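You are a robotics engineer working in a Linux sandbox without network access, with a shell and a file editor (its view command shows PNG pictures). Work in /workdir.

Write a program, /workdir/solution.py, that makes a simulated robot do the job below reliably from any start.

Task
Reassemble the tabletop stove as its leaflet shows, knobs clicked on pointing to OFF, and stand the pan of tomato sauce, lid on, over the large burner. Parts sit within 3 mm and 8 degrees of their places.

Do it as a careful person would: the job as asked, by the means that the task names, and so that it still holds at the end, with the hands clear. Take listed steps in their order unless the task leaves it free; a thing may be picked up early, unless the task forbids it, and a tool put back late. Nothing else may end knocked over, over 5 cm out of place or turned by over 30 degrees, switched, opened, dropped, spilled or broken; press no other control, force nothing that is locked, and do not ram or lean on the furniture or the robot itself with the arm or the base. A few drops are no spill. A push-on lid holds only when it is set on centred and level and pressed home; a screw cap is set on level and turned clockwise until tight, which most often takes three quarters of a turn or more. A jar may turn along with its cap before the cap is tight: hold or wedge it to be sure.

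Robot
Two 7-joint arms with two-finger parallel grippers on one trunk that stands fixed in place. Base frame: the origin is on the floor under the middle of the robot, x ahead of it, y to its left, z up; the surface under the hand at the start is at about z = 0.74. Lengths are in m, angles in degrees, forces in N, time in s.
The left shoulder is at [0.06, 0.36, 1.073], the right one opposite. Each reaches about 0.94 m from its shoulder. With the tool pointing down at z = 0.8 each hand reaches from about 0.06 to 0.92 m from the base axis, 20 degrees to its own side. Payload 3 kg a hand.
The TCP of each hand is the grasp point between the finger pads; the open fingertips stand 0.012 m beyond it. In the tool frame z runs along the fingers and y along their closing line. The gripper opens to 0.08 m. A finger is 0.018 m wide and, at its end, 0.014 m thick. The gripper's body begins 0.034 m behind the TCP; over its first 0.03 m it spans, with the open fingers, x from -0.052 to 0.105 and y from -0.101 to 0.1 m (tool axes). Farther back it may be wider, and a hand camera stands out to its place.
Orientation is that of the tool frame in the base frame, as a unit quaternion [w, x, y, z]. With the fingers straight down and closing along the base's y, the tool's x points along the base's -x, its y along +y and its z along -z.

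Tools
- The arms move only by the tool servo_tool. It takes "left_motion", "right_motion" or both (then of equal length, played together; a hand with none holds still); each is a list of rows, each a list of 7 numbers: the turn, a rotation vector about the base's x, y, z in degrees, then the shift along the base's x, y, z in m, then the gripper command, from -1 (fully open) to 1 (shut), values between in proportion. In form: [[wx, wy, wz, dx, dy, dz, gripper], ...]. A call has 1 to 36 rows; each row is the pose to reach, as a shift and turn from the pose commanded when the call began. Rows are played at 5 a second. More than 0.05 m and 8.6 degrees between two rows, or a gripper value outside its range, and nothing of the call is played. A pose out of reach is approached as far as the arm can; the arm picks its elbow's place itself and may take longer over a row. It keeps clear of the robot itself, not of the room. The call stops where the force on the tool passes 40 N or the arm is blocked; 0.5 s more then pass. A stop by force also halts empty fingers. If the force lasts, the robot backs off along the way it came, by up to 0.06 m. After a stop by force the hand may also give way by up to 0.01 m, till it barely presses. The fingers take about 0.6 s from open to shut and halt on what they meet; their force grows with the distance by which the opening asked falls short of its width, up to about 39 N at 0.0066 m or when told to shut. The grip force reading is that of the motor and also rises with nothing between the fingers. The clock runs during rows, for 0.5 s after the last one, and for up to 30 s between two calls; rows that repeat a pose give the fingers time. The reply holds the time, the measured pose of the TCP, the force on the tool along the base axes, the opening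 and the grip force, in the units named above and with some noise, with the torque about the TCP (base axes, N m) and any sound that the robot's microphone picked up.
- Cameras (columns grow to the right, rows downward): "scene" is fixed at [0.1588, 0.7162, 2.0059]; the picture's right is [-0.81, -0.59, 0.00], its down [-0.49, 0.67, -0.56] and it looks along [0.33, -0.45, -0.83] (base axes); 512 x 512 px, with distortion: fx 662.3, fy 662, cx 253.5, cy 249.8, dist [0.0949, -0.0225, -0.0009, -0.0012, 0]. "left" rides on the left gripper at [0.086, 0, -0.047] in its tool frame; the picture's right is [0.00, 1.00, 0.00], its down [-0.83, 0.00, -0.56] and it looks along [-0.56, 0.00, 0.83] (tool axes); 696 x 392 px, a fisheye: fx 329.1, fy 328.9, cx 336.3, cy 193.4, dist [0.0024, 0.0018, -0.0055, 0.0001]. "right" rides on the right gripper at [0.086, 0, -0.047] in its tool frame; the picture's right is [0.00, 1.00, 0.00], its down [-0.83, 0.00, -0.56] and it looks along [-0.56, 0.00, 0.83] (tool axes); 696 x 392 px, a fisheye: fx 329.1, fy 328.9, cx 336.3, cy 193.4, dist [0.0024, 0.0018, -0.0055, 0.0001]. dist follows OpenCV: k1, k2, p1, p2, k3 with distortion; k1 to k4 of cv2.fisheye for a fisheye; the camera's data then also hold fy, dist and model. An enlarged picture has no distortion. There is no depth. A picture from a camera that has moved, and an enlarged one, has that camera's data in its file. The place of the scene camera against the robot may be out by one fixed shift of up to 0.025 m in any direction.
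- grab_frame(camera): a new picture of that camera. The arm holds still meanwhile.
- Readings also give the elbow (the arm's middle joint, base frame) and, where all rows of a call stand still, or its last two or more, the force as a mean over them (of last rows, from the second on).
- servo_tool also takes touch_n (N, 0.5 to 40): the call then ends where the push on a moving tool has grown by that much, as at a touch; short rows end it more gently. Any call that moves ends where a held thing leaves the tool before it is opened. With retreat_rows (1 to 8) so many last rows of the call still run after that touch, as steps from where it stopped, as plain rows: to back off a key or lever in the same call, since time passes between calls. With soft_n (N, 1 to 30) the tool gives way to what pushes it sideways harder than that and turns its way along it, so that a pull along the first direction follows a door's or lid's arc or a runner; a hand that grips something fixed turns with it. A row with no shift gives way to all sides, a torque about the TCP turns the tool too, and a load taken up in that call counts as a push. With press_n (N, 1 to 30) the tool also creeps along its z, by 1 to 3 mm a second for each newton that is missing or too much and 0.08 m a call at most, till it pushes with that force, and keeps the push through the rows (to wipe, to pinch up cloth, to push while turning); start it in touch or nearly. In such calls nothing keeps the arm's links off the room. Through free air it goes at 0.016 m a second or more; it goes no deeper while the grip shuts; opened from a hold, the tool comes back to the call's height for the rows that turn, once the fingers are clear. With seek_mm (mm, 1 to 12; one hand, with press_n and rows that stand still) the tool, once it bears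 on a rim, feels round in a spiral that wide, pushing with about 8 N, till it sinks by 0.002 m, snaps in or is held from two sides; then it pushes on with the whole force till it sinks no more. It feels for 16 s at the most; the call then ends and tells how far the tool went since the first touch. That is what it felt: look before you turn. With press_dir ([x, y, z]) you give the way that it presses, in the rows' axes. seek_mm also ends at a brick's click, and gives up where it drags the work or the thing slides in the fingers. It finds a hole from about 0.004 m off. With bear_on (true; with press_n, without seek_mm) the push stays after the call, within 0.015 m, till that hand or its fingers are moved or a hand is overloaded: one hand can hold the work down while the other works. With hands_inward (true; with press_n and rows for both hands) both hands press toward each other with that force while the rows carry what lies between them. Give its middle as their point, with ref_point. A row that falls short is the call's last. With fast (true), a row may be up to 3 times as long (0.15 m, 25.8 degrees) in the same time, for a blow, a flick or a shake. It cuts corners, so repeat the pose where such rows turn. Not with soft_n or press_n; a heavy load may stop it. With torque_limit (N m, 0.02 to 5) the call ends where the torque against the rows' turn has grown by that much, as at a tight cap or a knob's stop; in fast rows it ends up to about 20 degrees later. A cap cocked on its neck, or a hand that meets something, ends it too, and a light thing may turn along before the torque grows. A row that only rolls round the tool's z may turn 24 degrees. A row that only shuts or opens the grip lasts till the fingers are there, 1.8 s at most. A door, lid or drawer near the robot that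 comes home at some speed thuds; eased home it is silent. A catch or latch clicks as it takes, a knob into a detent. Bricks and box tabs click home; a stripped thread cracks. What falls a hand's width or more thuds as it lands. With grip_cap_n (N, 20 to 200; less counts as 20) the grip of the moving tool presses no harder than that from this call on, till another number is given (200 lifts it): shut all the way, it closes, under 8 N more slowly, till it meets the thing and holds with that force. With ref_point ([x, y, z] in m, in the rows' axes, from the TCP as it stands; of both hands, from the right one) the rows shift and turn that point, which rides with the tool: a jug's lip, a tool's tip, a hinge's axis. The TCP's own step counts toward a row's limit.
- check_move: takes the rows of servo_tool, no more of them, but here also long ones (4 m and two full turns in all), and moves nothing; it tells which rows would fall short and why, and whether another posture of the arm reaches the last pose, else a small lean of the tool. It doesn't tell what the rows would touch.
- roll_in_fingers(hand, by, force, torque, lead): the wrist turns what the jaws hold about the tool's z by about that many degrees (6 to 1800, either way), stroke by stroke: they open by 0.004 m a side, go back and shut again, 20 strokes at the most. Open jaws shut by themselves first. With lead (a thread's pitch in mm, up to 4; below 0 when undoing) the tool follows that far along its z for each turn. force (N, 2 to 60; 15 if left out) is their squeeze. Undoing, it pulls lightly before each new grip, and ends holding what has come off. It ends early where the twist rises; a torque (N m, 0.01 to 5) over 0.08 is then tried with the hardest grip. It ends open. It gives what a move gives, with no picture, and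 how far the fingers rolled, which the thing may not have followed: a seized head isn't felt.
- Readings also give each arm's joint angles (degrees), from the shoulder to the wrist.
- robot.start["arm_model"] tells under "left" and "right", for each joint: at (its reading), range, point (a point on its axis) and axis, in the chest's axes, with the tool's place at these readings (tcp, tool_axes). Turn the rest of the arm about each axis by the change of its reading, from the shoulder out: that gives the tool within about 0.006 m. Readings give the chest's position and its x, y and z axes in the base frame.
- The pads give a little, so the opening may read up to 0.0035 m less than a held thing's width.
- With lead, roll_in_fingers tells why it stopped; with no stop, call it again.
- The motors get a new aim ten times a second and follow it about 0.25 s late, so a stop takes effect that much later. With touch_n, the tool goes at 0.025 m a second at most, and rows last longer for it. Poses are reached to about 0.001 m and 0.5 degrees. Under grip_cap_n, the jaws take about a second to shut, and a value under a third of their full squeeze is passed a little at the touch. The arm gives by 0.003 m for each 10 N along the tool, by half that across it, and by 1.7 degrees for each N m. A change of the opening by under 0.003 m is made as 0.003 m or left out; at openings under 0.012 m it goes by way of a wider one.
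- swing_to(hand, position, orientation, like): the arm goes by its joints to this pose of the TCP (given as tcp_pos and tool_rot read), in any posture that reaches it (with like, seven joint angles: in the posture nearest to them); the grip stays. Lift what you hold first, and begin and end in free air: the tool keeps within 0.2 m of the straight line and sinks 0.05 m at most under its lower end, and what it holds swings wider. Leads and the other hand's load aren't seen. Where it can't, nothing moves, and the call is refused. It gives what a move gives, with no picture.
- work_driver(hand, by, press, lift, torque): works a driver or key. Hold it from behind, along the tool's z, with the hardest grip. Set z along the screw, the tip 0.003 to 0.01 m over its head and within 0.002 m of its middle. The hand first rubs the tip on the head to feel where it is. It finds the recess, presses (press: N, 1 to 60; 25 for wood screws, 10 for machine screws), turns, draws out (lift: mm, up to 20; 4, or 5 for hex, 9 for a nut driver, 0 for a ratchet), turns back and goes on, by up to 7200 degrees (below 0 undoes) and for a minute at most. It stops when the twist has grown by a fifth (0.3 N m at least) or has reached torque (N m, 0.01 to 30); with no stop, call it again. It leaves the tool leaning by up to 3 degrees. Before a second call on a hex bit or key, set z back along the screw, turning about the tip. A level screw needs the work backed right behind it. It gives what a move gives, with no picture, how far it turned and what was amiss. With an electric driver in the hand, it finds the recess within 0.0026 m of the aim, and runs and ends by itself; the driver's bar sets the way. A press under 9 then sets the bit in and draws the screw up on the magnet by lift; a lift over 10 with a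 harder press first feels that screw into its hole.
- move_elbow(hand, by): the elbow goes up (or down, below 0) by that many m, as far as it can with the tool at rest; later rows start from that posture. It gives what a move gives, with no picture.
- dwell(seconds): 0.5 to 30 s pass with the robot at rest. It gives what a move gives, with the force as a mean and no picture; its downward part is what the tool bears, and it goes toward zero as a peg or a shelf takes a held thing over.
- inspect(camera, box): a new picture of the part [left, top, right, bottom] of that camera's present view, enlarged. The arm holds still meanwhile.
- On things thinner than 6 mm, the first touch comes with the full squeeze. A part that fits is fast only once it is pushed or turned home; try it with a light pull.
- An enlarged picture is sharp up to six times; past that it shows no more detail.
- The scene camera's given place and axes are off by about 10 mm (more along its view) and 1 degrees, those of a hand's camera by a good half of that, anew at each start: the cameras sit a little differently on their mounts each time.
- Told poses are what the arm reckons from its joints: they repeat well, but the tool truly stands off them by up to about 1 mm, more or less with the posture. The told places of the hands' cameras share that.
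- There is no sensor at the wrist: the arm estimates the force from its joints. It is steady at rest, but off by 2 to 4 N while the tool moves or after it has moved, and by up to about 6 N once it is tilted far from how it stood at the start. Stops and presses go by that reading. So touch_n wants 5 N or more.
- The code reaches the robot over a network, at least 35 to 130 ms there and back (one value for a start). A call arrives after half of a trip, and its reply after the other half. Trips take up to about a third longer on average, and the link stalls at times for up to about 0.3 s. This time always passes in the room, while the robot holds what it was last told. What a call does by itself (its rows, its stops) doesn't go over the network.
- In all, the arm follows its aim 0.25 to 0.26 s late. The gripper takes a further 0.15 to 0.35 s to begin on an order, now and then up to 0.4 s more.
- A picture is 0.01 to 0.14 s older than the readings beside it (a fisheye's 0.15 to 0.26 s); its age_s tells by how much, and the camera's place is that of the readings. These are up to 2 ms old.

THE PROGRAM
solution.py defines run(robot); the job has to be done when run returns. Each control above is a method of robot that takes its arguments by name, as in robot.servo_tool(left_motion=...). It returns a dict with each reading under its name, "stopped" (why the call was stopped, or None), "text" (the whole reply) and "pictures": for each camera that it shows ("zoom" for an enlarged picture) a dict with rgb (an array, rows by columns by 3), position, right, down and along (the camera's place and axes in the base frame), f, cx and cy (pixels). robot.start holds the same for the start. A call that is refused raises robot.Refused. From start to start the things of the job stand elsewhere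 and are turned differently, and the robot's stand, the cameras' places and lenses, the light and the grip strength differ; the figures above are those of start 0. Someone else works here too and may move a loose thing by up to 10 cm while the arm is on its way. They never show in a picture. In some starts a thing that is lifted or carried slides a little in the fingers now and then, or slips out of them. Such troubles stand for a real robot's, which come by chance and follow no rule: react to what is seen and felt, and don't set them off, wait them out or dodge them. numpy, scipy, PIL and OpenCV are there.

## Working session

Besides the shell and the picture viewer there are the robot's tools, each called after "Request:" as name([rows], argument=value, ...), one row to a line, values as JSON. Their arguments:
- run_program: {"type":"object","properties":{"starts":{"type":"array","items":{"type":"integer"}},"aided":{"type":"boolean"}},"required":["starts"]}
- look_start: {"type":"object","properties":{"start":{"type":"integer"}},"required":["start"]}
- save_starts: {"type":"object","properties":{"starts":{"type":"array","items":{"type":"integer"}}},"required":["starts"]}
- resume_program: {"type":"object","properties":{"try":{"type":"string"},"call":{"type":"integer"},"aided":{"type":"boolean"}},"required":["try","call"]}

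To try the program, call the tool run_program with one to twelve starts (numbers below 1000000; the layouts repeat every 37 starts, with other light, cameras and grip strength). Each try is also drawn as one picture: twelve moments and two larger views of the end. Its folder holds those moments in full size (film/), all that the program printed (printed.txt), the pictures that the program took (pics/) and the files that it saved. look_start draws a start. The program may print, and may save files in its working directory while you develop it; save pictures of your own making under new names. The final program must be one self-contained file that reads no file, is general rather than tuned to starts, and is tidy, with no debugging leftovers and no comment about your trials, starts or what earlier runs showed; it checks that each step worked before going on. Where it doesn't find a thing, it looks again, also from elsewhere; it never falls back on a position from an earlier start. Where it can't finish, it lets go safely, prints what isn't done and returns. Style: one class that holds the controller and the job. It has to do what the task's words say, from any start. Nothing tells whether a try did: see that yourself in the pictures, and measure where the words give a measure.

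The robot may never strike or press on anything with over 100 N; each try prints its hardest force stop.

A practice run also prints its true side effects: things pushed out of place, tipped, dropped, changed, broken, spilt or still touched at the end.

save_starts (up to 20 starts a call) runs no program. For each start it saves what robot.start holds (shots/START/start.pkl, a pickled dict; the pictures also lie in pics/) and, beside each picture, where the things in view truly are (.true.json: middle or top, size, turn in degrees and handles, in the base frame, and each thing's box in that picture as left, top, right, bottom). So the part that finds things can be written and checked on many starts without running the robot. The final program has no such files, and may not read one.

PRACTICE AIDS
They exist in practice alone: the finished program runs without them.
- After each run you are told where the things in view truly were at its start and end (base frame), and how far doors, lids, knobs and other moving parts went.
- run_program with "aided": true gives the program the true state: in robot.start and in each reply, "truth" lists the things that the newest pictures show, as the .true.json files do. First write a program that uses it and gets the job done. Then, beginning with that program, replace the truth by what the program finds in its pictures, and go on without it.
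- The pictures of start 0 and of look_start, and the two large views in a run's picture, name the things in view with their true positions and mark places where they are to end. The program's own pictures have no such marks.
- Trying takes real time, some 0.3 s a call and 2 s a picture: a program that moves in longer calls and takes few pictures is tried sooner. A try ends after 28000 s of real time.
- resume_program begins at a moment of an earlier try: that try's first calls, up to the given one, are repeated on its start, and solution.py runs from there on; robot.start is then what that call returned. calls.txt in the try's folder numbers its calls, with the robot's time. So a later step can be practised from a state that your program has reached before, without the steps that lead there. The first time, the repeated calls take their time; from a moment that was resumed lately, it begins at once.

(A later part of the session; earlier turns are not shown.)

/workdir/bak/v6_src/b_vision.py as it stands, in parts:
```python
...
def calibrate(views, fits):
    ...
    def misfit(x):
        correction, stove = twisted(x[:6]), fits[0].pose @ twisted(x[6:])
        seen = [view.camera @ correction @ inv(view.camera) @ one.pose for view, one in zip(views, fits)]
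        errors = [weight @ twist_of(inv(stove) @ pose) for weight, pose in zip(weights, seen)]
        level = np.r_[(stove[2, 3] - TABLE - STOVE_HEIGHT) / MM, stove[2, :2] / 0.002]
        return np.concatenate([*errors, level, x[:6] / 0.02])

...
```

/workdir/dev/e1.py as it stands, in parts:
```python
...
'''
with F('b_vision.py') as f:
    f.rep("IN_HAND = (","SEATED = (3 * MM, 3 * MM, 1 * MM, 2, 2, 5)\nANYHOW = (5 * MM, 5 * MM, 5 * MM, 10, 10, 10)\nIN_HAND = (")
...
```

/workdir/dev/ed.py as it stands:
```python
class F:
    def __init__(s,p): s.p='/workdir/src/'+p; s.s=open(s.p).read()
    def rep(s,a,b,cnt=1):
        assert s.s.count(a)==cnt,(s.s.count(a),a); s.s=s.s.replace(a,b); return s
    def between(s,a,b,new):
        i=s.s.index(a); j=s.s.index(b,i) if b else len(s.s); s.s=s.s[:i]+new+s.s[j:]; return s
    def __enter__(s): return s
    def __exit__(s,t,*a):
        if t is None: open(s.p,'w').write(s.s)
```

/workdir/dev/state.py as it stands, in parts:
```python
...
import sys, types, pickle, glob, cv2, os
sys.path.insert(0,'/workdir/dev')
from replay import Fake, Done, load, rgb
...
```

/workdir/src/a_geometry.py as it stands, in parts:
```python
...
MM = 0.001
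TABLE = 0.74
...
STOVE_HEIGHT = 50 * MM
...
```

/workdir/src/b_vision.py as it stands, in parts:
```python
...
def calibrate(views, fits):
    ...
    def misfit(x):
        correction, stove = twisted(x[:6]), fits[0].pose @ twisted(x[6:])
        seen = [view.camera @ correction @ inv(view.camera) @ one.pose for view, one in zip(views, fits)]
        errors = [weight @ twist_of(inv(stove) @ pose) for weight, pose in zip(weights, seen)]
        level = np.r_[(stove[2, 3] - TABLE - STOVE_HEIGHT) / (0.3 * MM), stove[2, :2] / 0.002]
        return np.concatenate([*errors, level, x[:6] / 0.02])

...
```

```bash
cd /workdir/dev; cat > /tmp/e.py <<'EOF'
import sys; sys.path.insert(0,'/workdir/dev')
from ed import F
with F('b_vision.py') as f:
    f.rep("(stove[2, 3] - TABLE - STOVE_HEIGHT) / MM, stove","(stove[2, 3] - TABLE - STOVE_HEIGHT) / (0.3 * MM), stove")
EOF
python3 t_cal.py ../runs/020_start* ../runs/021_start* | grep -v '^  ' > /tmp/before.txt; python3 /tmp/e.py; python3 t_cal.py ../runs/020_start* ../runs/021_start* | grep -v '^  ' > /tmp/after.txt; paste <(cut -c13-120 /tmp/before.txt | tr -s ' ') <(cut -c21-120 /tmp/after.txt | tr -s ' ') | cut -c1-200
```

```text
start168 [ 604.62 -104.14 790.15 -5.34 0.04] 0.47 corr [ 4.6 -2.8 4.4] [-0.16 0.15 -0.11]	 [ 604.63 -104.14 790.02 -5.35 0.04] 0.47 corr [ 4.6 -2.8 4.5] [-0.16 0.15 -0.1 ]
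start168 [ 604. -104.34 790.29 -5.33 0.02] 0.56 corr [ 0.6 3.9 -1.5] [-0.18 -0.3 -0.41]	 [ 604.01 -104.35 790.05 -5.31 0.03] 0.56 corr [ 0.6 3.8 -1.3] [-0.18 -0.29 -0.43]
start200 [609.51 -98.15 789.5 -1.18 0.08] 0.58 corr [ 3.2 -5.6 14. ] [-0.22 -0.25 -0.24]	 [609.48 -98.17 789.93 -1.16 0.08] 0.59 corr [ 3.2 -5.4 13.6] [-0.22 -0.24 -0.26]
start200 [610.08 -98.44 790.51 -1.15 0.07] 0.6 corr [ 1.2 -6.2 -6.3] [-0.38 -0.56 0.51]	 [610.1 -98.46 790.08 -1.13 0.07] 0.61 corr [ 1.1 -6.4 -6. ] [-0.38 -0.55 0.49]
start201 [ 607.65 -107.73 790.17 5.36 0.03] 0.53 corr [1.6 0. 0.8] [-0.03 -0.19 -0.42]	 [ 607.66 -107.72 790.03 5.35 0.03] 0.53 corr [ 1.6 -0. 1. ] [-0.03 -0.19 -0.42]
start201 [ 607.61 -107.49 790.33 5.41 0.03] 0.47 corr [5.5 2.9 3.1] [-0.2 -0.13 -0.33]	 [ 607.63 -107.5 790.05 5.42 0.03] 0.47 corr [5.5 2.8 3.4] [-0.2 -0.12 -0.34]
start202 [ 592.8 -125.91 789.58 0.93 0.02] 0.56 corr [ 5.1 -3.2 -3.1] [ 0.13 -0.73 0.34]	 [ 592.78 -125.93 789.93 0.95 0.02] 0.57 corr [ 5.1 -3. -3.4] [ 0.13 -0.72 0.32]
start202 [ 592.17 -126.05 790.3 1.06 0.03] 0.63 corr [-0.3 -5.1 -7.4] [-0.41 0.13 -0.24]	 [ 592.19 -126.06 790.05 1.08 0.03] 0.63 corr [-0.4 -5.2 -7.2] [-0.41 0.14 -0.25]
start203 [ 600.07 -105.7 790.09 6.06 0.06] 0.73 corr [ 6.1 1.5 -2.2] [-0.26 -0.67 -0.29]	 [ 600.08 -105.7 790.01 6.05 0.06] 0.73 corr [ 6.1 1.5 -2.1] [-0.26 -0.67 -0.28]
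start203 [ 599.66 -105.64 790.32 6.13 0.03] 0.44 corr [-2.4 0.2 -1.8] [-0.31 0.14 -0.08]	 [ 599.67 -105.65 790.05 6.15 0.03] 0.45 corr [-2.4 0.1 -1.6] [-0.31 0.15 -0.09]
start204 [610.8 -96.12 790.08 -0.9 0.08] 0.46 corr [ 6. -1.2 -8. ] [ 0.33 0.36 -0.55]	 [610.81 -96.12 790.01 -0.91 0.08] 0.46 corr [ 6. -1.2 -8. ] [ 0.33 0.36 -0.54]
start204 [610.71 -95.77 790.16 -0.84 0.04] 0.53 corr [ 0.5 -5.9 -1.7] [-0.04 0.02 -0.22]	 [610.72 -95.77 790.03 -0.83 0.04] 0.53 corr [ 0.5 -5.9 -1.5] [-0.04 0.02 -0.22]
start205 [ 604.37 -104.22 789.94 -5.34 0.04] 0.61 corr [ 1.4 -0.4 2.2] [ 0.21 -0.12 0.18]	 [ 604.37 -104.22 789.99 -5.34 0.04] 0.61 corr [ 1.4 -0.4 2.1] [ 0.21 -0.12 0.18]
start205 [ 604.56 -104.35 789.96 -5.21 0.03] 0.56 corr [ 3.9 -3.4 4.1] [ 0.14 -0.35 -0.26]	 [ 604.56 -104.35 789.99 -5.21 0.03] 0.56 corr [ 3.9 -3.4 4.1] [ 0.14 -0.35 -0.26]
start206 [ 623.43 -106.57 790.29 1.73 0.07] 0.65 corr [-6.9 4.3 -0.6] [-0.47 0.52 -0.2 ]	 [ 623.44 -106.56 790.04 1.72 0.07] 0.66 corr [-6.9 4.2 -0.4] [-0.47 0.51 -0.18]
start206 [ 623.13 -105.95 790.36 1.83 0.06] 0.61 corr [-1. 0.2 7.9] [-0.04 0.02 -0.59]	 [ 623.15 -105.96 790.06 1.84 0.06] 0.62 corr [-1.1 0.1 8.2] [-0.04 0.03 -0.61]
start207 [ 594.77 -111.26 790.05 2.3 0.08] 0.78 corr [-2.9 -0.5 2.8] [ 0.03 -0.45 -0.38]	 [ 594.77 -111.26 790.01 2.3 0.08] 0.78 corr [-2.9 -0.5 2.8] [ 0.03 -0.45 -0.38]
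start207 [ 594.34 -111.57 789.68 2.26 0.07] 0.49 corr [-8.1 1.8 4.4] [-0.65 0.42 -0.02]	 [ 594.32 -111.56 789.95 2.24 0.07] 0.49 corr [-8.1 1.9 4.2] [-0.65 0.41 -0. ]
start209 [ 630.13 -126.64 790.42 -2.04 0.11] 0.64 corr [-2. 3.3 1.9] [-0.36 0.3 -0.15]	 [ 630.14 -126.63 790.06 -2.06 0.11] 0.65 corr [-2. 3.1 2.2] [-0.36 0.29 -0.13]
start209 [ 628.89 -126.69 790.63 -2.06 0.03] 0.43 corr [-7.1 -2.5 10. ] [-0.38 -0.16 0.21]	 [ 628.92 -126.71 790.1 -2.03 0.03] 0.45 corr [-7.2 -2.7 10.4] [-0.38 -0.15 0.18]
start210 [ 640.5 -104.38 790.29 2.74 0.06] 0.48 corr [-8.1 -5.3 0.9] [-0.12 0.31 -0.36]	 [ 640.51 -104.36 790.05 2.73 0.05] 0.48 corr [-8.1 -5.4 1.1] [-0.12 0.3 -0.34]
start210 [ 640.19 -104.79 789.93 2.64 0.04] 0.62 corr [1.1 2.4 2.4] [ 0.03 -0.33 -0.3 ]	 [ 640.19 -104.79 789.99 2.63 0.04] 0.62 corr [1.2 2.5 2.3] [ 0.03 -0.33 -0.3 ]
start210 [ 640.53 -104.14 789.82 2.65 0.06] 0.47 corr [-7.9 -5.5 1.3] [-0.09 0.26 -0.25]	 [ 640.52 -104.15 789.97 2.66 0.06] 0.48 corr [-7.9 -5.4 1.2] [-0.09 0.27 -0.26]
start210 [ 640.27 -104.84 790.12 2.68 0.03] 0.51 corr [1.2 2.4 2.1] [ 0.02 -0.37 -0.39]	 [ 640.28 -104.85 790.02 2.68 0.03] 0.51 corr [1.2 2.4 2.2] [ 0.02 -0.36 -0.39]
start211 [ 591.86 -119.25 787.93 8.35 0.19] 1.05 corr [1.2 5. 2. ] [0.35 0.07 0.67]	 [ 591.75 -119.33 789.73 8.46 0.19] 1.12 corr [1. 5.8 0.4] [0.35 0.13 0.58]
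start211 [ 591.86 -119.89 789.55 8.29 0.01] 0.49 corr [ 2.7 -5.2 4.2] [ 0.12 0.8 -0.06]	 [ 591.84 -119.88 789.93 8.27 0.02] 0.49 corr [ 2.7 -5. 3.9] [ 0.12 0.79 -0.04]
start212 [ 594.1 -126.58 790.11 5.66 0.01] 0.59 corr [-3.8 2.6 -3.4] [ 0.43 -0.18 -0.43]	 [ 594.1 -126.58 790.02 5.66 0.01] 0.6 corr [-3.8 2.6 -3.3] [ 0.43 -0.18 -0.43]
start212 [ 594.06 -126.47 789.97 5.7 0.02] 0.46 corr [-0.7 1.6 -0.6] [-0.14 -0.09 0.35]	 [ 594.06 -126.47 789.99 5.69 0.02] 0.46 corr [-0.7 1.6 -0.7] [-0.14 -0.09 0.35]
start213 [630.29 -98.35 790.13 2.52 0.02] 0.53 corr [ 0.3 -4.2 5.6] [-0.14 -0.17 0.01]	 [630.29 -98.35 790.02 2.52 0.02] 0.53 corr [ 0.3 -4.2 5.7] [-0.14 -0.18 0.01]
start213 [629.95 -98.25 789.86 2.62 0.03] 0.5 corr [-3.6 1.3 2.8] [-0.04 0.26 0.17]	 [629.95 -98.24 789.98 2.61 0.03] 0.5 corr [-3.6 1.4 2.7] [-0.04 0.26 0.18]
```

```bash
cd /workdir && wc -l src/* && cat src/f_job.py
```

```text
  287 src/a_geometry.py
  193 src/b_vision.py
   82 src/c_room.py
  216 src/d_find.py
  158 src/e_plan.py
  744 src/f_job.py
 1680 total


# ---------------------------------------------------------------- the job

PARKED = {"left": (0.55, 0.58, 1.07), "right": (0.55, -0.56, 1.07)}
PLAIN_JOINTS = [0, 0, 0, 120, 0, 60, 0]
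LOOKOUTS = {"right": [(0.5, -0.12), (0.76, -0.12), (0.73, -0.4), (0.44, -0.42)],
            "left": [(0.46, 0.3), (0.74, 0.38), (0.76, 0.1)]}
LOOKOUT_HEIGHT = 0.99
# Views of the stove for the left hand: y of the point looked at, distance, and the hand's yaw and pitch.
STOVE_VIEWS = ((-0.07, 0.22, -20, 0), (0.12, 0.2, 30, 20), (0.07, 0.22, 55, 0),
               (0.12, 0.2, -100, 0), (0.0, 0.22, -190, 12), (0.07, 0.32, -110, 0))
# Shifts in mm along the hand's x and y, and turns, with which to try a part that catches on a rim.
NUDGES = ((0, 0, 0), (0, 0, 0), (0.7, 0, 2), (-0.7, 0, -2), (0, 0.7, -2), (0, -0.7, 2), (1, 1, 0), (-1, -1, 0), (1, -1, 0), (-1, 1, 0))
OPEN = 0.08
KIT = [*["tube"] * 3, *(f"{size} {name}" for name in ("crown", "cap") for size in SIZES), *["knob"] * 3, *["stand"] * 3, "pan", "lid"]
HANDLE_BEARING = 110  # of the pan on the stove, as the leaflet draws it
PAN_SEAT = 52  # mm over the stove's top
STOPOVER_COST = 1.0
TRIES = 14  # how many moves a step may take
ARM_GIVE = 0.3 * MM  # for each newton


class Trouble(Exception):
    """A step did not work out."""


def on_table(part):
    return part.pose is not None and part.pose[2, 3] < TABLE + 4 * MM and tilt_of(part.pose) < 4


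def astray(part):
    """Tell whether a loose part lies askew or on top of something."""
    return part.pose is not None and not (part.place or on_table(part) or part.kind == "pan")


def target_of(place):
    return place.base.pose @ place.pose


def unfilled(steps):
    """The empty places of the first step that has any."""
    return next((empty for step in steps if (empty := [place for place in step if not place.part])), [])


class StoveJob:
    """Drives the two arms through the steps of the leaflet."""

    def __init__(self, robot):
        self.robot = robot
        self.readings = dict(robot.start)
        self.grip = {hand: OPEN for hand in HANDS}
        self.mount = {hand: MOUNT for hand in HANDS}
        self.stove = Record(kind="stove", pose=None, place=None)
        self.parts = [Record(kind=kind, pose=None, place=None, losses=0) for kind in KIT]
        self.steps = []  # the places of each step that has been begun
        self.clutter = np.zeros(MAP_SHAPE)
        self.hand = "right"
        self.held = None
        self.mishap = None  # where a part may lie that has fallen or does not sit right
        self.sounds = ""
        self.surveyed = False
        self.setbacks = 0

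    # ------------------------------------------------------------ moving the working hand

    def pose(self, hand=None):
        hand = hand or self.hand
        w, x, y, z = self.readings[f"{hand}_tool_rot"]
        pose = frame(*self.readings[f"{hand}_tcp_pos"])
        pose[:3, :3] = Rotation.from_quat([x, y, z, w]).as_matrix() * [-1, 1, -1]
        return pose

    def gap(self):
        return self.readings[f"{self.hand}_finger_gap"]

    def use(self, hand):
        """Go on with this empty hand, once the other is parked and its own shoulder is not wound up."""
        other = HANDS[hand == "left"]
        if norm(self.pose(other)[:3, 3] - PARKED[other]) > 0.02:
            self.hand = other
            self.travel(frame(*PARKED[other]))
        self.hand = hand
        if abs(self.readings[f"{hand}_joint angles"][2]) > 60:
            self.travel(frame(*LOOKOUTS[hand][0], 1.08))
            log("unwind", self.readings[f"{hand}_joint angles"])  # dbg
            self.readings.update(self.call(self.robot.swing_to, hand=hand, position=self.readings[f"{hand}_tcp_pos"],
                                           orientation=self.readings[f"{hand}_tool_rot"], like=PLAIN_JOINTS))
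            log("    to", self.readings[f"{hand}_joint angles"])  # dbg

    def call(self, control, **arguments):
        try:
            return control(**arguments)
        except self.robot.Refused as refusal:
            raise Trouble(f"the robot refused: {refusal}") from refusal

    def play(self, poses, **guards):
        """Play one row for each pose, and feel whether a held part is still there. Gives why the rows were stopped."""
        start = self.pose()
        command = float(np.clip(1 - 2 * self.grip[self.hand] / OPEN, -1, 1))
        turns = Rotation.from_matrix(poses[:, :3, :3] @ start[:3, :3].T).as_rotvec(degrees=True)
        rows = [[*row, command] for row in np.c_[turns, poses[:, :3, 3] - start[:3, 3]].tolist()]
        reply = self.call(self.robot.servo_tool, **{f"{self.hand}_motion": rows}, **guards)
        self.readings.update(reply)
        self.sounds += str(reply.get("heard", ""))
        if reply["stopped"] or reply.get("heard"): log("   !", str(reply["stopped"]).split(": ")[-1][:45], reply.get("heard"))  # dbg
        if self.held and (self.gap() < self.held.gap - 3 * MM or "left the tool" in str(reply["stopped"])):
            lost, self.held = self.held, None
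            before, after = start @ lost.pose, self.pose() @ lost.pose
            self.mishap = after[:3, 3] + np.clip((before - after)[:3, 3], -0.05, 0.05)
            raise Trouble(f"the {lost.part.kind} slipped out of the fingers")
        return reply["stopped"]

    def follow(self, leg, pace=1.0, rest=0):
        """Move through a run of stances, easing in and out, then rest for some rows."""
        slack = posture(self.hand, frame_of(leg)).slack
        if slack.min() < min(LEAST_SLACK, slack[0] - 0.1):
            raise Trouble(f"the {self.hand} arm cannot reach where it should go")
        steps = np.diff(leg, axis=0)
        rows = np.maximum(norm(steps[:, :3], axis=1) / 0.045, norm(steps[:, 3:], axis=1) / 7) * 1.3 / pace
        rows = np.r_[0, np.cumsum(rows + 1e-9)]
        for start, end in pairwise(np.linspace(0, rows[-1], int(rows[-1] // 30) + 2)):
            time = np.linspace(0, 1, int(end - start) + 2)[1:]
            reached = start + (end - start) * np.r_[time - 0.3 * np.sin(2 * np.pi * time) / (2 * np.pi), np.ones(rest)]
            stances = np.column_stack([np.interp(reached, rows, column) for column in leg.T])
            stopped = self.play(frame_of(stances))
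            miss = twist_of(inv(frame_of(stances[-1])) @ self.pose())
            if norm(miss[:3]) > 3 * MM: log("   miss", (miss[:3] / MM).round(1), np.degrees(miss[3:]).round(1))  # dbg
            if max(norm(miss[:3]) / (5 * MM), norm(miss[3:]) / np.radians(3)) > (1 if stopped else 3):
                raise Trouble(f"the {self.hand} arm was held up on its way")

    def move(self, pose, pace=1.0, rest=0):
        """Move straight to a pose nearby."""
        start, goal = stance_of(self.pose()), stance_of(pose)
        goal[3] = start[3] + wrap(goal[3] - start[3])
        self.follow(np.array([start, goal]), pace, rest)

    def travel(self, pose, pace=1.0, rest=0):
        """Bring the hand, with what it holds, to a pose by a way that is clear."""
        points = skin(hand_shape(max(self.gap(), self.grip[self.hand])), 6 * MM)
        if self.held:
            points = load_points(self.held.part.kind, self.held.pose, self.gap())
        ends = [stance_for(self.hand, end) for end in (self.pose(), pose)]
        route = best_route(self.hand, *ends, self.obstacles(), points)
        legs = [leg for leg in route.legs if abs(leg[-1] - leg[0]).max() > 3 * MM] or route.legs[-1:]
        for leg in legs:
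            self.follow(leg, pace, rest if leg is legs[-1] else 0)

    def lower(self, pose, step, touch, press=0.0):
        """Sink to a pose, lining up over it first, and press that far past it for a moment.

        A touch ends the move. Gives how far above the pose the hand has stayed.
        """
        up = way_out(pose)
        start, goal, way = stance_of(self.pose()), stance_of(pose), np.r_[up, 0, 0, 0]
        free = self.readings[f"{self.hand}_contact_force"][2]  # dbg
        goal[3] = start[3] + wrap(goal[3] - start[3])
        height = (start - goal) @ way
        count = int(np.clip((height + press) / step + 1, 3, 34))
        stances = goal + np.outer(np.r_[np.linspace(height, -press, count + 1)[1:], -press], way)
        stances[0] += (start - goal - height * way) / 2
        touched = self.play(frame_of(stances), touch_n=touch)
        short = (self.pose() - pose)[:3, 3] @ up
        log("   short", round(short / MM, 1), "off", ((self.pose() - pose)[:2, 3] / MM).round(1), "push", round(self.readings[f"{self.hand}_contact_force"][2] - free, 1))  # dbg
        if not touched and short + press > 2 * MM:
            self.play(np.tile(raised(self.pose(), short + press - 0.5 * MM, up), (2, 1, 1)))
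        return short

    def set_grip(self, gap):
        self.grip[self.hand] = gap
        self.play(np.tile(self.pose(), (3, 1, 1)))

    def scene(self, *without):
        """The shapes and poses of all things that stand somewhere."""
        return [(SHAPES[thing.kind], thing.pose) for thing in [self.stove, *self.parts]
                if thing.pose is not None and not any(thing is other for other in without)]

    def around(self, point, *without):
        """The things that may hide a point from a camera nearby."""
        return [(solids, pose) for solids, pose in self.scene(*without) if solids is STOVE or norm(pose[:3, 3] - point) < 0.22]

    def obstacles(self, *without):
        return relief(self.scene(*without), self.clutter)

    # ------------------------------------------------------------ looking

    def look(self, points=None):
        """A picture from the hand's camera: its whole view, or enlarged round some points."""
        hand, pose = self.hand, self.pose()
        if points is None:
            picture = self.call(self.robot.grab_frame, camera=hand)["pictures"][hand]
        else:
            whole = view_of(self.robot.start["pictures"][hand], pose, self.mount[hand], 0)
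            size = np.array(whole.image.shape[1::-1])
            pixels = np.clip(project(whole, points), 0, size)
            half = int(np.clip(np.ptp(pixels, axis=0).max() / 2 + 15, 58, size[1] // 2))
            middle = np.clip((pixels.min(0) + pixels.max(0)) / 2, half, size - half).astype(int)
            box = np.r_[middle - half, middle + half].tolist()
            picture = self.call(self.robot.inspect, camera=hand, box=box)["pictures"]["zoom"]
        return view_of(picture, pose, self.mount[hand], self.gap())

    def facing(self, point, distance, yaw, pitch=0.0):
        """The pose of the hand whose camera looks straight at a point."""
        turned = frame(yaw=yaw, pitch=pitch)
        return frame(*point - apply(turned @ self.mount[self.hand], np.array([0, 0, distance]))) @ turned

    def look_from(self, pose):
        self.grip[self.hand] = OPEN
        self.travel(pose, rest=2)
        return self.look()

    def views_round(self, point):
        """Views of a spot and what lies round it, from three sides."""
        self.grip[self.hand] = OPEN
        poses = np.array([self.facing(point, 0.27, yaw, pitch) for yaw in range(-180, 180, 15) for pitch in (-15, 0, 20, 40)])
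        cost, yaws = effort(self.hand, poses, OPEN, self.obstacles())
        sights, views = (poses @ self.mount[self.hand])[:, :3, 2], []
        cost += tilt_of(poses) / 15
        if cost.min() == np.inf:
            raise Trouble(f"the {self.hand} camera cannot get near enough")
        for _ in range(3):
            best = (cost + abs(yaws - stance_for(self.hand, self.pose())[3]) / 100).argmin()
            self.travel(poses[best], rest=2)
            views.append(self.look(point + 0.16 * np.vstack([np.eye(3)[:2], -np.eye(3)[:2]])))
            cost += 30 * np.maximum(0.7 - norm(sights - sights[best], axis=1), 0)
        return views

    def lookouts(self, hand):
        """Poses from which a hand overlooks its side of the table; after each setback they are turned anew."""
        return [frame(*spot, LOOKOUT_HEIGHT, (0, 30, -30)[self.setbacks % 3]) for spot in LOOKOUTS[hand]]

    def calibrate(self):
        """Measure how the hand's camera sits on its mount, and where the stove is, from views of the stove."""
        side = 1 if self.hand == "left" else -1
        views, fits = [], []
        for y, distance, yaw, pitch in STOVE_VIEWS:
            point = apply(self.stove.pose, np.array([-0.01, side * y, 0]))
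            pose = self.facing(point, distance, side * yaw, pitch)
            if posture(self.hand, pose).slack > 0:
                self.travel(pose, rest=2)
                view = self.look(point + 0.12 * np.vstack([np.eye(3)[:2], -np.eye(3)[:2]]))
                found = fit_stove(view, self.stove.pose)
                if found.found > 0.55:
                    views.append(view)
                    fits.append(found)
        if len(views) < 4:
            raise Trouble(f"the {self.hand} camera cannot make out the stove")
        correction, pose, error = calibrate(views, fits)
        log(self.hand, "calibrated", show(pose), round(error, 2), [round(f.found, 2) for f in fits])  # dbg
        if error > 2:
            raise Trouble(f"the {self.hand} camera's views of the stove do not agree")
        self.mount[self.hand] = self.mount[self.hand] @ correction
        self.stove.pose = frame(*stance_of(pose)[:4])

    def survey(self):
        """Find the stove, the loose parts and whatever else is on the table."""
        views = []
        for hand in sorted(HANDS, key=lambda hand: hand != self.hand):
            self.use(hand)
            own = [self.look_from(pose) for pose in self.lookouts(hand)]
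            if all(mount is MOUNT for mount in self.mount.values()):
                self.stove.pose = spot_stove(own[0])
            if self.mount[hand] is MOUNT:
                self.calibrate()
            for view in own:
                view.camera = view.hand @ self.mount[hand]
            views += own
        for part in self.parts:
            if on_table(part):
                part.pose = None
        self.detect(views)
        self.clutter = clutter(views, self.scene())
        self.surveyed = True

    def missing(self):
        return [part for part in self.parts if part.pose is None and not (self.held and self.held.part is part)]

    def detect(self, views):
        """Look for the missing parts on the table."""
        known, candidates = self.scene(), []
        for kind in {part.kind for part in self.missing()}:
            for score, spot in hints(views, kind, known, 2 + KIT.count(kind)):
                near = best_views(views, np.r_[spot, TABLE + LOOKS[kind][1] * MM], known)
                if near:
                    found = settle(near, kind, frame(*spot, TABLE), known)
                    candidates.append(Record(kind=kind, pose=found.pose, found=found.found, score=score * found.found ** 2))
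        for candidate in sorted(candidates, key=lambda candidate: -candidate.score):
< truncated lines 296-473 >
...et_grip(self.gap() + FINGER_PLAY)
        self.move(raised(self.pose(), 0.02, way_out(self.pose())), 0.2)
        self.move(raised(self.pose(), HOVER - 0.02), rest=2)

    def set_down(self, spot):
        """Stand the held part on a free spot and let go."""
        part = self.held.part
        self.travel(raised(self.hand_over(spot), 0.015), self.held.pace, rest=2)
        self.look_at_load()
        self.move(raised(self.hand_over(spot), 0.01), self.held.pace / 3)
        if self.lower(self.hand_over(spot), 1.5 * MM, 9, 1.5 * MM) > 7 * MM:
            self.clutter[footprints([(SHAPES[part.kind], spot)]) > 0] = CLUTTER_HEIGHT
            raise Trouble(f"something is in the way of the {part.kind}")
        self.let_go()
        part.pose = frame(*part.pose[:2, 3], spot[2, 3], stance_of(part.pose)[3])

    def slide_in(self, place):
        """Lower the held part into its place; if it catches on a rim, ease off and try beside it."""
        height = place.depth + 4 * MM
        for *shift, turn in NUDGES:
            goal = self.hand_for(target_of(place) @ frame(yaw=turn))
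            goal[:2, 3] += unit(goal[:2, :2].T).T @ shift * MM
            if tilt_of(goal @ self.held.pose) > 5:
                break
            self.move(raised(goal, height), 0.2)
            short = self.lower(goal, 1.5 * MM, 12, 1 * MM)
            if short < (3 if place.kind == "knob" else 1.4) * MM:
                return goal
            height = short + 2 * MM
            self.move(raised(self.pose(), 2 * MM), 0.2)
            self.look_at_load()
        self.mishap = target_of(place)[:3, 3]
        raise Trouble(f"the {place.kind} does not go into its place")

    def click_on(self, goal):
        """Push the held knob home, no harder than it takes to hear it snap."""
        for force in (20, 26, 32):
            if "snap" not in self.sounds:
                self.lower(goal, 1.5 * MM, force, (force + 10) * ARM_GIVE)
        if "snap" not in self.sounds:
            raise Trouble("the knob does not click on")

    def put(self, place):
        """Set the held part into its place, let go, and count it as fitted if it is seen to sit right."""
        part, self.sounds = self.held.part, ""
        self.travel(raised(self.hand_for(target_of(place)), place.depth + 0.04), self.held.pace, rest=2)
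        high = self.look_at_load(self.marks(place))
        self.measure_base(place, [high])
        self.move(raised(self.hand_for(target_of(place)), place.depth + 0.008), self.held.pace / 3, rest=2)
        low = self.look_at_load(self.marks(place))
        if place.base is self.stove:  # any other base is mostly hidden by now
            self.measure_base(place, [high, low])
        goal = self.slide_in(place)
        if part.kind == "knob":
            self.click_on(goal)
        self.let_go()
        view = self.look(np.vstack([apply(part.pose, skin(SHAPES[part.kind], 0.02)), self.marks(place)]))
        if not self.sits_right(part, place, [view]):
            self.confirm(part, place)
        part.place, place.part = place, part

    def sits_right(self, part, place, views):
        """Measure where the views show a part, and tell whether that is in its place."""
        self.measure_base(place, views)
        target = target_of(place)
        found = fit(views, SHAPES[part.kind], target, SEATED, self.around(target[:3, 3], part))
        error = twist_of(inv(target) @ found.pose)
        log("   CHECK", part.kind, (error[:3] / MM).round(1), np.degrees(error[3:]).round(1), round(found.found, 2), found.points)  # dbg
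        part.pose = found.pose
        return (found.found > 0.45 and norm(error[:3]) < 2.5 * MM and error[2] < 1.5 * MM
                and norm(error[3:5]) < np.radians(3) and abs(error[5]) < np.radians(5))

    def confirm(self, part, place):
        """Make sure, from three sides, that a part sits in its place."""
        if not self.sits_right(part, place, self.views_round(part.pose[:3, 3])):
            self.lose(part)
            raise Trouble(f"the {part.kind} does not sit right")

    def push_pan(self, pan, plan):
        """Push the pan with shut fingers, and see where it has gone."""
        sweep, shift = inv(pan.pose) @ plan.poses, inv(pan.pose) @ plan.result
        log("push", show(pan.pose), "to", show(plan.result), round(plan.cost, 1))  # dbg
        self.approach(pan, plan.hand, plan.poses[0], 0)
        sweep = stance_for(self.hand, pan.pose @ sweep)
        if self.lower(frame_of(sweep[0]), 5 * MM, 9) > 3 * MM:
            raise Trouble("the hand met something on its way down to the pan")
        guess, pan.pose = pan.pose @ shift, None
        self.follow(sweep, 0.2)
        self.follow(np.array([sweep[-1], (sweep[-1] + sweep[-2]) / 2]), 0.2)
        self.move(raised(self.pose(), HOVER), 0.5, rest=2)
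        found = settle([self.look()], "pan", guess, self.scene(), 0.02)
        log("   pushed", show(found.pose), "guess", show(guess), round(found.found, 2), found.points)  # dbg
        if found.found < 0.4:
            raise Trouble("the pan is not where it should be")
        pan.pose = found.pose

    # ------------------------------------------------------------ the steps

    def leaflet(self):
        """The leaflet's steps one by one, each as the places that it fills.

        A place lies on a base and is known by marks on it; its part slides in over a depth.
        """
        def on_stove(kind, size, height, depth, yaw=0):
            x, marks = (SPINDLE_X, SPINDLES) if kind == "knob" else (BURNER_X, BURNERS)
            return Record(kind=kind, base=self.stove, marks=marks[size], depth=depth * MM, part=None,
                          pose=frame(x * MM, SIZES[size][1] * MM, height * MM, yaw))

        def on_part(kind, below, height, depth):
            return Record(kind=kind, base=below.part, marks=SHAPES[below.kind], depth=depth * MM, part=None, pose=frame(z=height * MM))

        yield (tubes := [on_stove("tube", size, 3.8, 12) for size in SIZES])
        crowns = [on_stove(f"{size} crown", size, 16, 18) for size in SIZES]
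        for crown, tube in zip(crowns, tubes):
            crown.pose[:2, 3] = (crown.pose + inv(self.stove.pose) @ tube.part.pose)[:2, 3] / 2
        yield crowns
        yield [on_part(f"{size} cap", crown, 15, 4) for size, crown in zip(SIZES, crowns)]
        yield [on_stove("knob", size, 2, 12) for size in SIZES]
        yield [on_stove("stand", size, 0.3, 5) for size in SIZES]
        yield [pan := on_stove("pan", "large", PAN_SEAT, 3, HANDLE_BEARING)]
        yield [on_part("lid", pan, 39.8, 5)]

    def free_spots(self, part, yaws, origin):
        """Where a part can stand for a while.

        That is on the table, and for the pan also over the middle burner. A small part that has fallen
        over is stood up on a corner of the stove, where the hand has room to lean.
        """
        maps = self.obstacles(part)
        spots = table_spots(part.kind, yaws[0], origin, maps)
        if part.kind == "pan":
            spots.append(apply(self.stove.pose, np.array([BURNER_X, 0, PAN_SEAT]) * MM))
        if part.kind in ("tube", "knob") and tilt_of(origin) > 45:
            spots = apply(self.stove.pose, np.array(list(product((-82, 82), (-197, 197), [0]))) * MM)
        return roomy(part.kind, np.array([frame(*spot, yaw) for spot in spots for yaw in yaws]), maps)

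    def clear_away(self, parts):
        """Carry the first of these parts that a hand can take to another free spot. Tells whether there was one."""
        for part in parts:
            maps, yaws = self.obstacles(part), stance_of(np.array([self.stove.pose, part.pose]))[:, 3]
            if part.kind not in SYMMETRY:
                yaws = [0]
            elif part.kind == "knob":
                yaws = np.arange(0, 360, 30)
            poses = [part.pose, upended(*SHAPES["tube"], part.pose)] if part.kind == "tube" else [part.pose]
            spots = [spot for spot in self.free_spots(part, yaws, part.pose) if astray(part) or norm((spot - part.pose)[:2, 3]) > 0.05]
            plans = [plan_carry(part.kind, pose, spot, maps, LITTLE_CARE) for pose, spot in product(poses, spots)]
            plan = min(plans, key=lambda plan: plan.cost, default=Record(cost=np.inf))
            log("clear", part.kind, show(part.pose), len(plans), round(plan.cost, 1))  # dbg
            if plan.cost < np.inf:
                log(f"{self.readings['time_s']:.0f}s", part.kind, show(part.pose), "->", "away", plan.hand, stance_of(plan.take)[3:].round(), stance_of(plan.put).round(3), round(plan.cost, 1))  # dbg
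                part.pose = plan.origin
                self.carry(part, plan, None)
                return True
        return False

    def make_way(self, part):
        """Clear away a loose neighbour of a part that no hand can take."""
        distances = {norm((other.pose - part.pose)[:2, 3]): other for other in self.parts
                     if other is not part and not other.place and other.kind != "pan"}
        if not self.clear_away([distances[key] for key in sorted(distances) if key < 0.13]):
            if astray(part):
                self.lose(part)
            raise Trouble(f"there is no way to carry the {part.kind}")

    def choose(self, places):
        """Which part to carry next, to which place (none for a stopover), and how."""
        parts = [part for part in self.parts if not part.place and any(part.kind == place.kind for place in places)]
        plans = np.full((len(parts), len(places)), Record(cost=np.inf))
        for i, part in enumerate(parts):
            maps = self.obstacles(part)
            for j, place in enumerate(places):
                if place.kind == part.kind:
                    plans[i, j] = plan_carry(part.kind, part.pose, target_of(place), maps)
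        cost = np.array([[min(plan.cost, 20) + 100 * (part.kind != place.kind) for plan, place in zip(row, places)]
                         for row, part in zip(plans, parts)])
        i, j = min(zip(*linear_sum_assignment(cost)), key=lambda at: cost[at] + (getattr(plans[at], "hand", None) != self.hand))
        part, place, plan = parts[i], places[j], plans[i, j]
        if plan.cost > 5:
            target = target_of(place)
            turns = (0, -15, -30) if part.kind == "pan" else (0, 45, -45) if "crown" in part.kind else (0,)
            spots = self.free_spots(part, np.add(turns, stance_of(target)[3]), part.pose)
            other = plan_stopover(part.kind, part.pose, target, spots, self.obstacles(part))
            if other.cost + STOPOVER_COST < plan.cost:
                place, plan = None, other
        if plan.cost < np.inf: log(f"{self.readings['time_s']:.0f}s", part.kind, show(part.pose), "->", "place" if place else "stopover", plan.hand, stance_of(plan.take)[3:].round(), stance_of(plan.put).round(3), round(plan.cost, 1))  # dbg
        return part, place, plan

    def free_hand(self):
        """After a setback: stand whatever is still held on a free spot, and rise clear."""
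        if self.held:
            part, maps = self.held.part, self.obstacles()
            spots = self.free_spots(part, stance_of(self.held.origin)[3] + np.arange(0, 360, 15), self.held.origin)
            cost, yaw = effort(self.hand, np.reshape([self.hand_over(spot) for spot in spots], (-1, 4, 4)), self.gap(), maps)
            cost += abs(yaw - stance_for(self.hand, self.pose())[3]) / 200 + norm(spots[:, :3, 3] - self.pose()[:3, 3], axis=1)
            self.move(raised(self.pose(), 0.02), 0.2)
            if cost.min(initial=np.inf) == np.inf:
                raise Trouble(f"there is nowhere to stand the {part.kind}")
            self.set_down(spots[cost.argmin()])
        elif self.pose()[2, 3] < LOOKOUT_HEIGHT - HOVER:
            self.let_go()

    def carry(self, part, plan, place):
        """Carry a part to a place, or to the plan's own target if there is none."""
        if place and part.kind == "pan":  # the pan will hide its burner
            self.use(plan.hand)
            self.travel(raised(plan.put, 0.02), rest=2)
            self.measure_base(place, [self.look(self.marks(place))])
        if not self.take(part, plan):
            return
        if not place:
            self.set_down(plan.target @ plan.turn)
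            return
        place.pose = place.pose @ plan.turn
        self.put(place)
        if part.kind == "lid":
            self.confirm(place.base, place.base.place)

    def advance(self):
        """Make one move toward filling the places of the steps that have been begun."""
        if not self.surveyed:
            self.survey()
        self.search()
        strays = sorted(filter(astray, self.parts), key=lambda part: -apply(part.pose, skin(SHAPES[part.kind], 0.02))[:, 2].max())
        if strays:
            if not self.clear_away(strays):
                self.make_way(strays[0])
            return
        places, pan = unfilled(self.steps), self.parts[KIT.index("pan")]
        if places[0].kind == "pan" and on_table(pan) and (plan := plan_push(pan.pose, self.obstacles(pan), self.obstacles())):
            self.push_pan(pan, plan)
            return
        part, place, plan = self.choose(places)
        if plan.cost < np.inf:
            self.carry(part, plan, place)
        else:
            self.make_way(part)

    def complete(self, step):
        """Fill the places of a step, and first any of an earlier step that have become empty."""
        self.steps.append(step)
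        troubled = False
        for _ in range(TRIES):
            try:
                if troubled:
                    self.free_hand()
                troubled = False
                self.advance()
            except Trouble as trouble:
                log("TROUBLE", trouble)  # dbg
                print(f"Setback: {trouble}.")
                # A missing part explains a setback. Without one, the whole table is looked over again.
                self.surveyed &= bool(self.missing())
                self.setbacks, troubled = self.setbacks + 1, True
            if not unfilled(self.steps):
                return True
        return False

    def withdraw(self):
        """Let go of whatever is still held where it has something to stand on, and park the hand."""
        with suppress(Trouble):
            self.free_hand()
        with suppress(Trouble):
            if self.held:
                self.lower(raised(self.pose(), TABLE - (self.pose() @ self.held.pose)[2, 3]), 5 * MM, 9)
                self.let_go()
        with suppress(Trouble):
            self.travel(frame(*PARKED[self.hand]))

    def run(self):
        for step in self.leaflet():
            if not self.complete(step):
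                break
        self.withdraw()
        left = [part.kind for part in self.parts if not part.place]
        print(f"Not done. Still to be fitted: {', '.join(left)}." if left else "The stove is assembled and the lidded pan stands on it.")


def run(robot):
    StoveJob(robot).run()
```

```bash
cd /workdir && sed -n 290,480p src/f_job.py
```

```text
            if wanted and apart and candidate.found > 0.52 and candidate.score > LOOKS[candidate.kind][4]:
                wanted[0].pose = frame(*candidate.pose[:2, 3], TABLE, stance_of(candidate.pose)[3])
                self.clutter[cv2.dilate(footprints([(SHAPES[candidate.kind], candidate.pose)]), np.ones((21, 21))) > 0] = 0
                log("found", candidate.kind, show(candidate.pose), round(candidate.found, 2), round(candidate.score, 2))  # dbg

    def notice(self, view):
        """Tell whether a loose part that the view should show has gone from its place."""
        for part in self.parts:
            if part.pose is not None and not part.place and norm(part.pose[:3, 3] - view.camera[:3, 3]) < 0.3:
                others = self.around(part.pose[:3, 3], part)
                if best_views([view], part.pose[:3, 3] + (0, 0, 0.01), others):
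                    found = fit([view], SHAPES[part.kind], part.pose, others=others, reaches=(2.5, 1.5, 1))
                    if found.points > 40 and found.found < 0.4:
                        log("   gone", part.kind, found.points, round(found.found, 2))  # dbg
                        self.lose(part)
        return bool(self.missing())

    def lose(self, part):
        """Forget where a part is, and count all that was fitted over it as loose again."""
        for other in self.parts[KIT.index(part.kind):]:
            if other.place and norm((other.pose - part.pose)[:2, 3]) < 0.02:
                other.place.part, other.place = None, None
        if part.losses or not on_table(part):
            self.mishap = part.pose[:3, 3]
        part.pose, part.losses = None, part.losses + 1

    def recover(self, views, point):
        """Look for the missing parts round a point, however they lie; those that are fitted last come first."""
        for part in self.missing()[::-1]:
            seats = [target_of(place) for step in self.steps for place in step
                     if place.kind == part.kind and not place.part and place.base.pose is not None]
            dump(self, views, part.kind, point)  # dbg
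            found = locate(views, part.kind, point, self.scene(), [seat for seat in seats if norm(seat[:3, 3] - point) < 0.2])
            log("located", part.kind, show(found.pose), round(found.found, 2))  # dbg
            if found.found > least_found(part.kind):
                lowest = apply(found.pose, edges(SHAPES[part.kind])[0])[:, 2].min()
                part.pose = raised(found.pose, max(TABLE - lowest, 0))
                if on_table(part):
                    part.pose = frame(*part.pose[:2, 3], TABLE, stance_of(part.pose)[3])

    def examine(self, spot):
        """Look round a spot for the missing parts and, once there are none, for any that have been knocked out of place."""
        point = np.r_[spot[:2], TABLE + 0.04]
        self.use("left" if spot[1] > 0.15 else "right" if spot[1] < -0.15 else self.hand)
        views = self.views_round(point)
        self.recover(views, point)
        for part in self.parts[::-1]:
            if not self.missing() and norm(part.pose[:2, 3] - point[:2]) < 0.17:
                found = fit(views, SHAPES[part.kind], part.pose, SEATED, self.around(part.pose[:3, 3], part))
                log("   still", part.kind, bool(part.place), ((found.pose - part.pose)[:3, 3] / MM).round(1), round(tilt_of(inv(part.pose) @ found.pose), 1), round(found.found, 2), found.points)  # dbg
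                moved = found.found > 0.5 and norm((found.pose - part.pose)[:3, 3]) > 2.5 * MM
                if found.points > 100 and (moved or found.found < 0.3):
                    self.lose(part)
                    self.recover(views, point)

    def search(self):
        """Look for the missing parts: at a mishap, from where the hand is, from all the lookouts, and closely all over."""
        mishap, self.mishap = self.mishap, None
        if mishap is not None:
            self.examine(mishap)
        if not self.missing():
            return
        here = self.pose()
        stations = [(self.hand, raised(here, max(0.93 - here[2, 3], 0)))]
        for hand in sorted(HANDS, key=lambda hand: hand != self.hand):
            stations += [(hand, pose) for pose in sorted(self.lookouts(hand), key=lambda pose: norm((pose - here)[:2, 3]))]
        views = []
        for hand, pose in stations:
            if self.missing():
                self.use(hand)
                views.append(self.look_from(pose))
                self.detect(views)
        for spot in sorted(product((0.52, 0.76), (-0.46, -0.22, 0.02, 0.26)), key=lambda spot: norm(spot - here[:2, 3])):
            if self.missing():
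                self.examine(spot)
        self.mishap = mishap  # for another look, at what the missing parts may have knocked
        if self.missing():
            raise Trouble("cannot find the " + " and the ".join(part.kind for part in self.missing()))

    # ------------------------------------------------------------ handling a part

    def approach(self, part, hand, pose, gap):
        """Bring a hand over its pose at a part and see that the part is there. Gives the view."""
        self.use(hand)
        self.grip[hand] = gap
        self.travel(raised(pose, HOVER, way_out(pose)), rest=2)
        view, others = self.look(), self.around(part.pose[:3, 3], part)
        if self.notice(view):
            raise Trouble("something has been moved")
        found = fit([view], SHAPES[part.kind], part.pose, others=others)
        turned = settle([view], part.kind, part.pose, others)
        if turned.found > found.found + 0.03:
            found = turned
        log("   above", show(found.pose), round(found.found, 2), found.points, "turned" if found is turned else "")  # dbg
        if found.found < least_found(part.kind) - 0.08:
            self.lose(part)
            raise Trouble(f"the {part.kind} is not where it was")
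        part.pose = found.pose
        return view

    def take(self, part, plan):
        """Pick a part up. Gives False, and leaves it, if it turns out to stand otherwise than the plan has it."""
        solids, grasp = SHAPES[part.kind], inv(plan.origin) @ plan.take
        views = [self.approach(part, plan.hand, plan.take, plan.width + FINGER_PLAY)]
        if norm(twist_of(inv(plan.origin) @ part.pose)[3:]) > np.radians(8):
            return False
        others = self.around(part.pose[:3, 3], part)
        if self.lower(part.pose @ grasp, 5 * MM, 9) > 3 * MM:
            raise Trouble(f"the hand met something on its way down to the {part.kind}")
        views.append(self.look(apply(part.pose, skin(solids, 0.02))))
        near = fit(views[1:], solids, part.pose, others=others)
        if near.points > 40 and near.found < 0.5:
            self.lose(part)
            raise Trouble(f"the {part.kind} is not between the fingers")
        part.pose = fit(views, solids, part.pose, (2 * MM, 2 * MM, 2 * MM, 0.3, 0.3, 5), others).pose
        log("   close", show(part.pose), round(near.found, 2), near.points, "off", (twist_of(inv(self.pose()) @ part.pose @ grasp)[:3] / MM).round(1))  # dbg
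        if norm((part.pose @ grasp - self.pose())[:3, 3]) > 0.8 * MM:
            self.move(part.pose @ grasp)
        hold = inv(self.pose()) @ part.pose
        hold[1, 3] = inv(grasp)[1, 3]
        self.set_grip(0)
        log("   gap", self.gap(), "of", plan.width)  # dbg
        if abs(self.gap() - plan.width) > 4 * MM:
            raise Trouble(f"the fingers did not close on the {part.kind}")
        self.held = Record(part=part, pose=hold, gap=self.gap(), origin=part.pose, pace=0.45 if part.kind == "pan" else 0.9,
                           pitches=(-12, max(45, stance_of(plan.put)[4])))
        part.pose = None
        self.move(raised(self.pose(), 0.02), self.held.pace / 3)
        return True

    def look_at_load(self, *also):
        """Look at the held part, and at some points near it, and measure how it sits in the fingers."""
        solids = SHAPES[self.held.part.kind]
        view = self.look(np.vstack([apply(self.pose() @ self.held.pose, skin(solids, 0.02)), *also]))
        found = fit_held(view, self.held.part.kind, self.held.pose)
        change = twist_of(inv(view.hand) @ found.pose @ inv(self.held.pose)); log("   hold", (change[:3] / MM).round(1), np.degrees(change[3:]).round(1), round(found.found, 2), found.points)  # dbg
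        if found.found > 0.45:
            self.held.pose = inv(view.hand) @ found.pose
        view.fingers = view.fingers + placed(solids, self.held.pose)
        return view

    def marks(self, place):
        return apply(place.base.pose, skin(place.marks, 0.02))

    def measure_base(self, place, views):
        """Measure where the thing stands that a place is on, if the views show enough of it."""
        base, target = place.base, target_of(place)
        others = self.around(target[:3, 3], base)
        found = fit(views, place.marks, base.pose, (2 * MM, 2 * MM, 1 * MM, 0.05, 0.05, 0.2), others, pivot=target)
        log("   base", ((found.pose @ place.pose - target)[:3, 3] / MM).round(1), round(found.found, 2), found.points)  # dbg
        if found.points < 60:
            return
        if found.found < 0.35:
            raise Trouble(f"the place for the {place.kind} is not where it was")
        for part in self.parts:
            if part.place and base is self.stove:
                part.pose = found.pose @ inv(base.pose) @ part.pose
        base.pose = found.pose

    def hand_for(self, target):
        """The pose of the hand that has the held part at a target, and level as far as the hand may lean."""
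        yaw, pitch = stance_of(target @ inv(self.held.pose))[3:5]
        turned = frame(yaw=yaw, pitch=np.clip(pitch, *self.held.pitches))
        return frame(*target[:3, 3] - apply(turned, self.held.pose[:3, 3])) @ turned

    def hand_over(self, spot):
        """The pose of the hand that stands the held part on a spot, or as low there as it and the fingertips can go."""
        pose = self.hand_for(spot)
        solids = hand_shape(self.gap())[:2] + placed(SHAPES[self.held.part.kind], self.held.pose)
        return raised(pose, max(spot[2, 3] - apply(pose, edges(solids)[0])[:, 2].min(), 0))

    def let_go(self):
        """Open the fingers a little and rise clear of what was between them."""
        if self.held:
            self.held.part.pose, self.held = self.pose() @ self.held.pose, None
        self.set_grip(self.gap() + FINGER_PLAY)
        self.move(raised(self.pose(), 0.02, way_out(self.pose())), 0.2)
        self.move(raised(self.pose(), HOVER - 0.02), rest=2)

    def set_down(self, spot):
        """Stand the held part on a free spot and let go."""
        part = self.held.part
        self.travel(raised(self.hand_over(spot), 0.015), self.held.pace, rest=2)
        self.look_at_load()
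        self.move(raised(self.hand_over(spot), 0.01), self.held.pace / 3)
        if self.lower(self.hand_over(spot), 1.5 * MM, 9, 1.5 * MM) > 7 * MM:
            self.clutter[footprints([(SHAPES[part.kind], spot)]) > 0] = CLUTTER_HEIGHT
            raise Trouble(f"something is in the way of the {part.kind}")
        self.let_go()
        part.pose = frame(*part.pose[:2, 3], spot[2, 3], stance_of(part.pose)[3])
```

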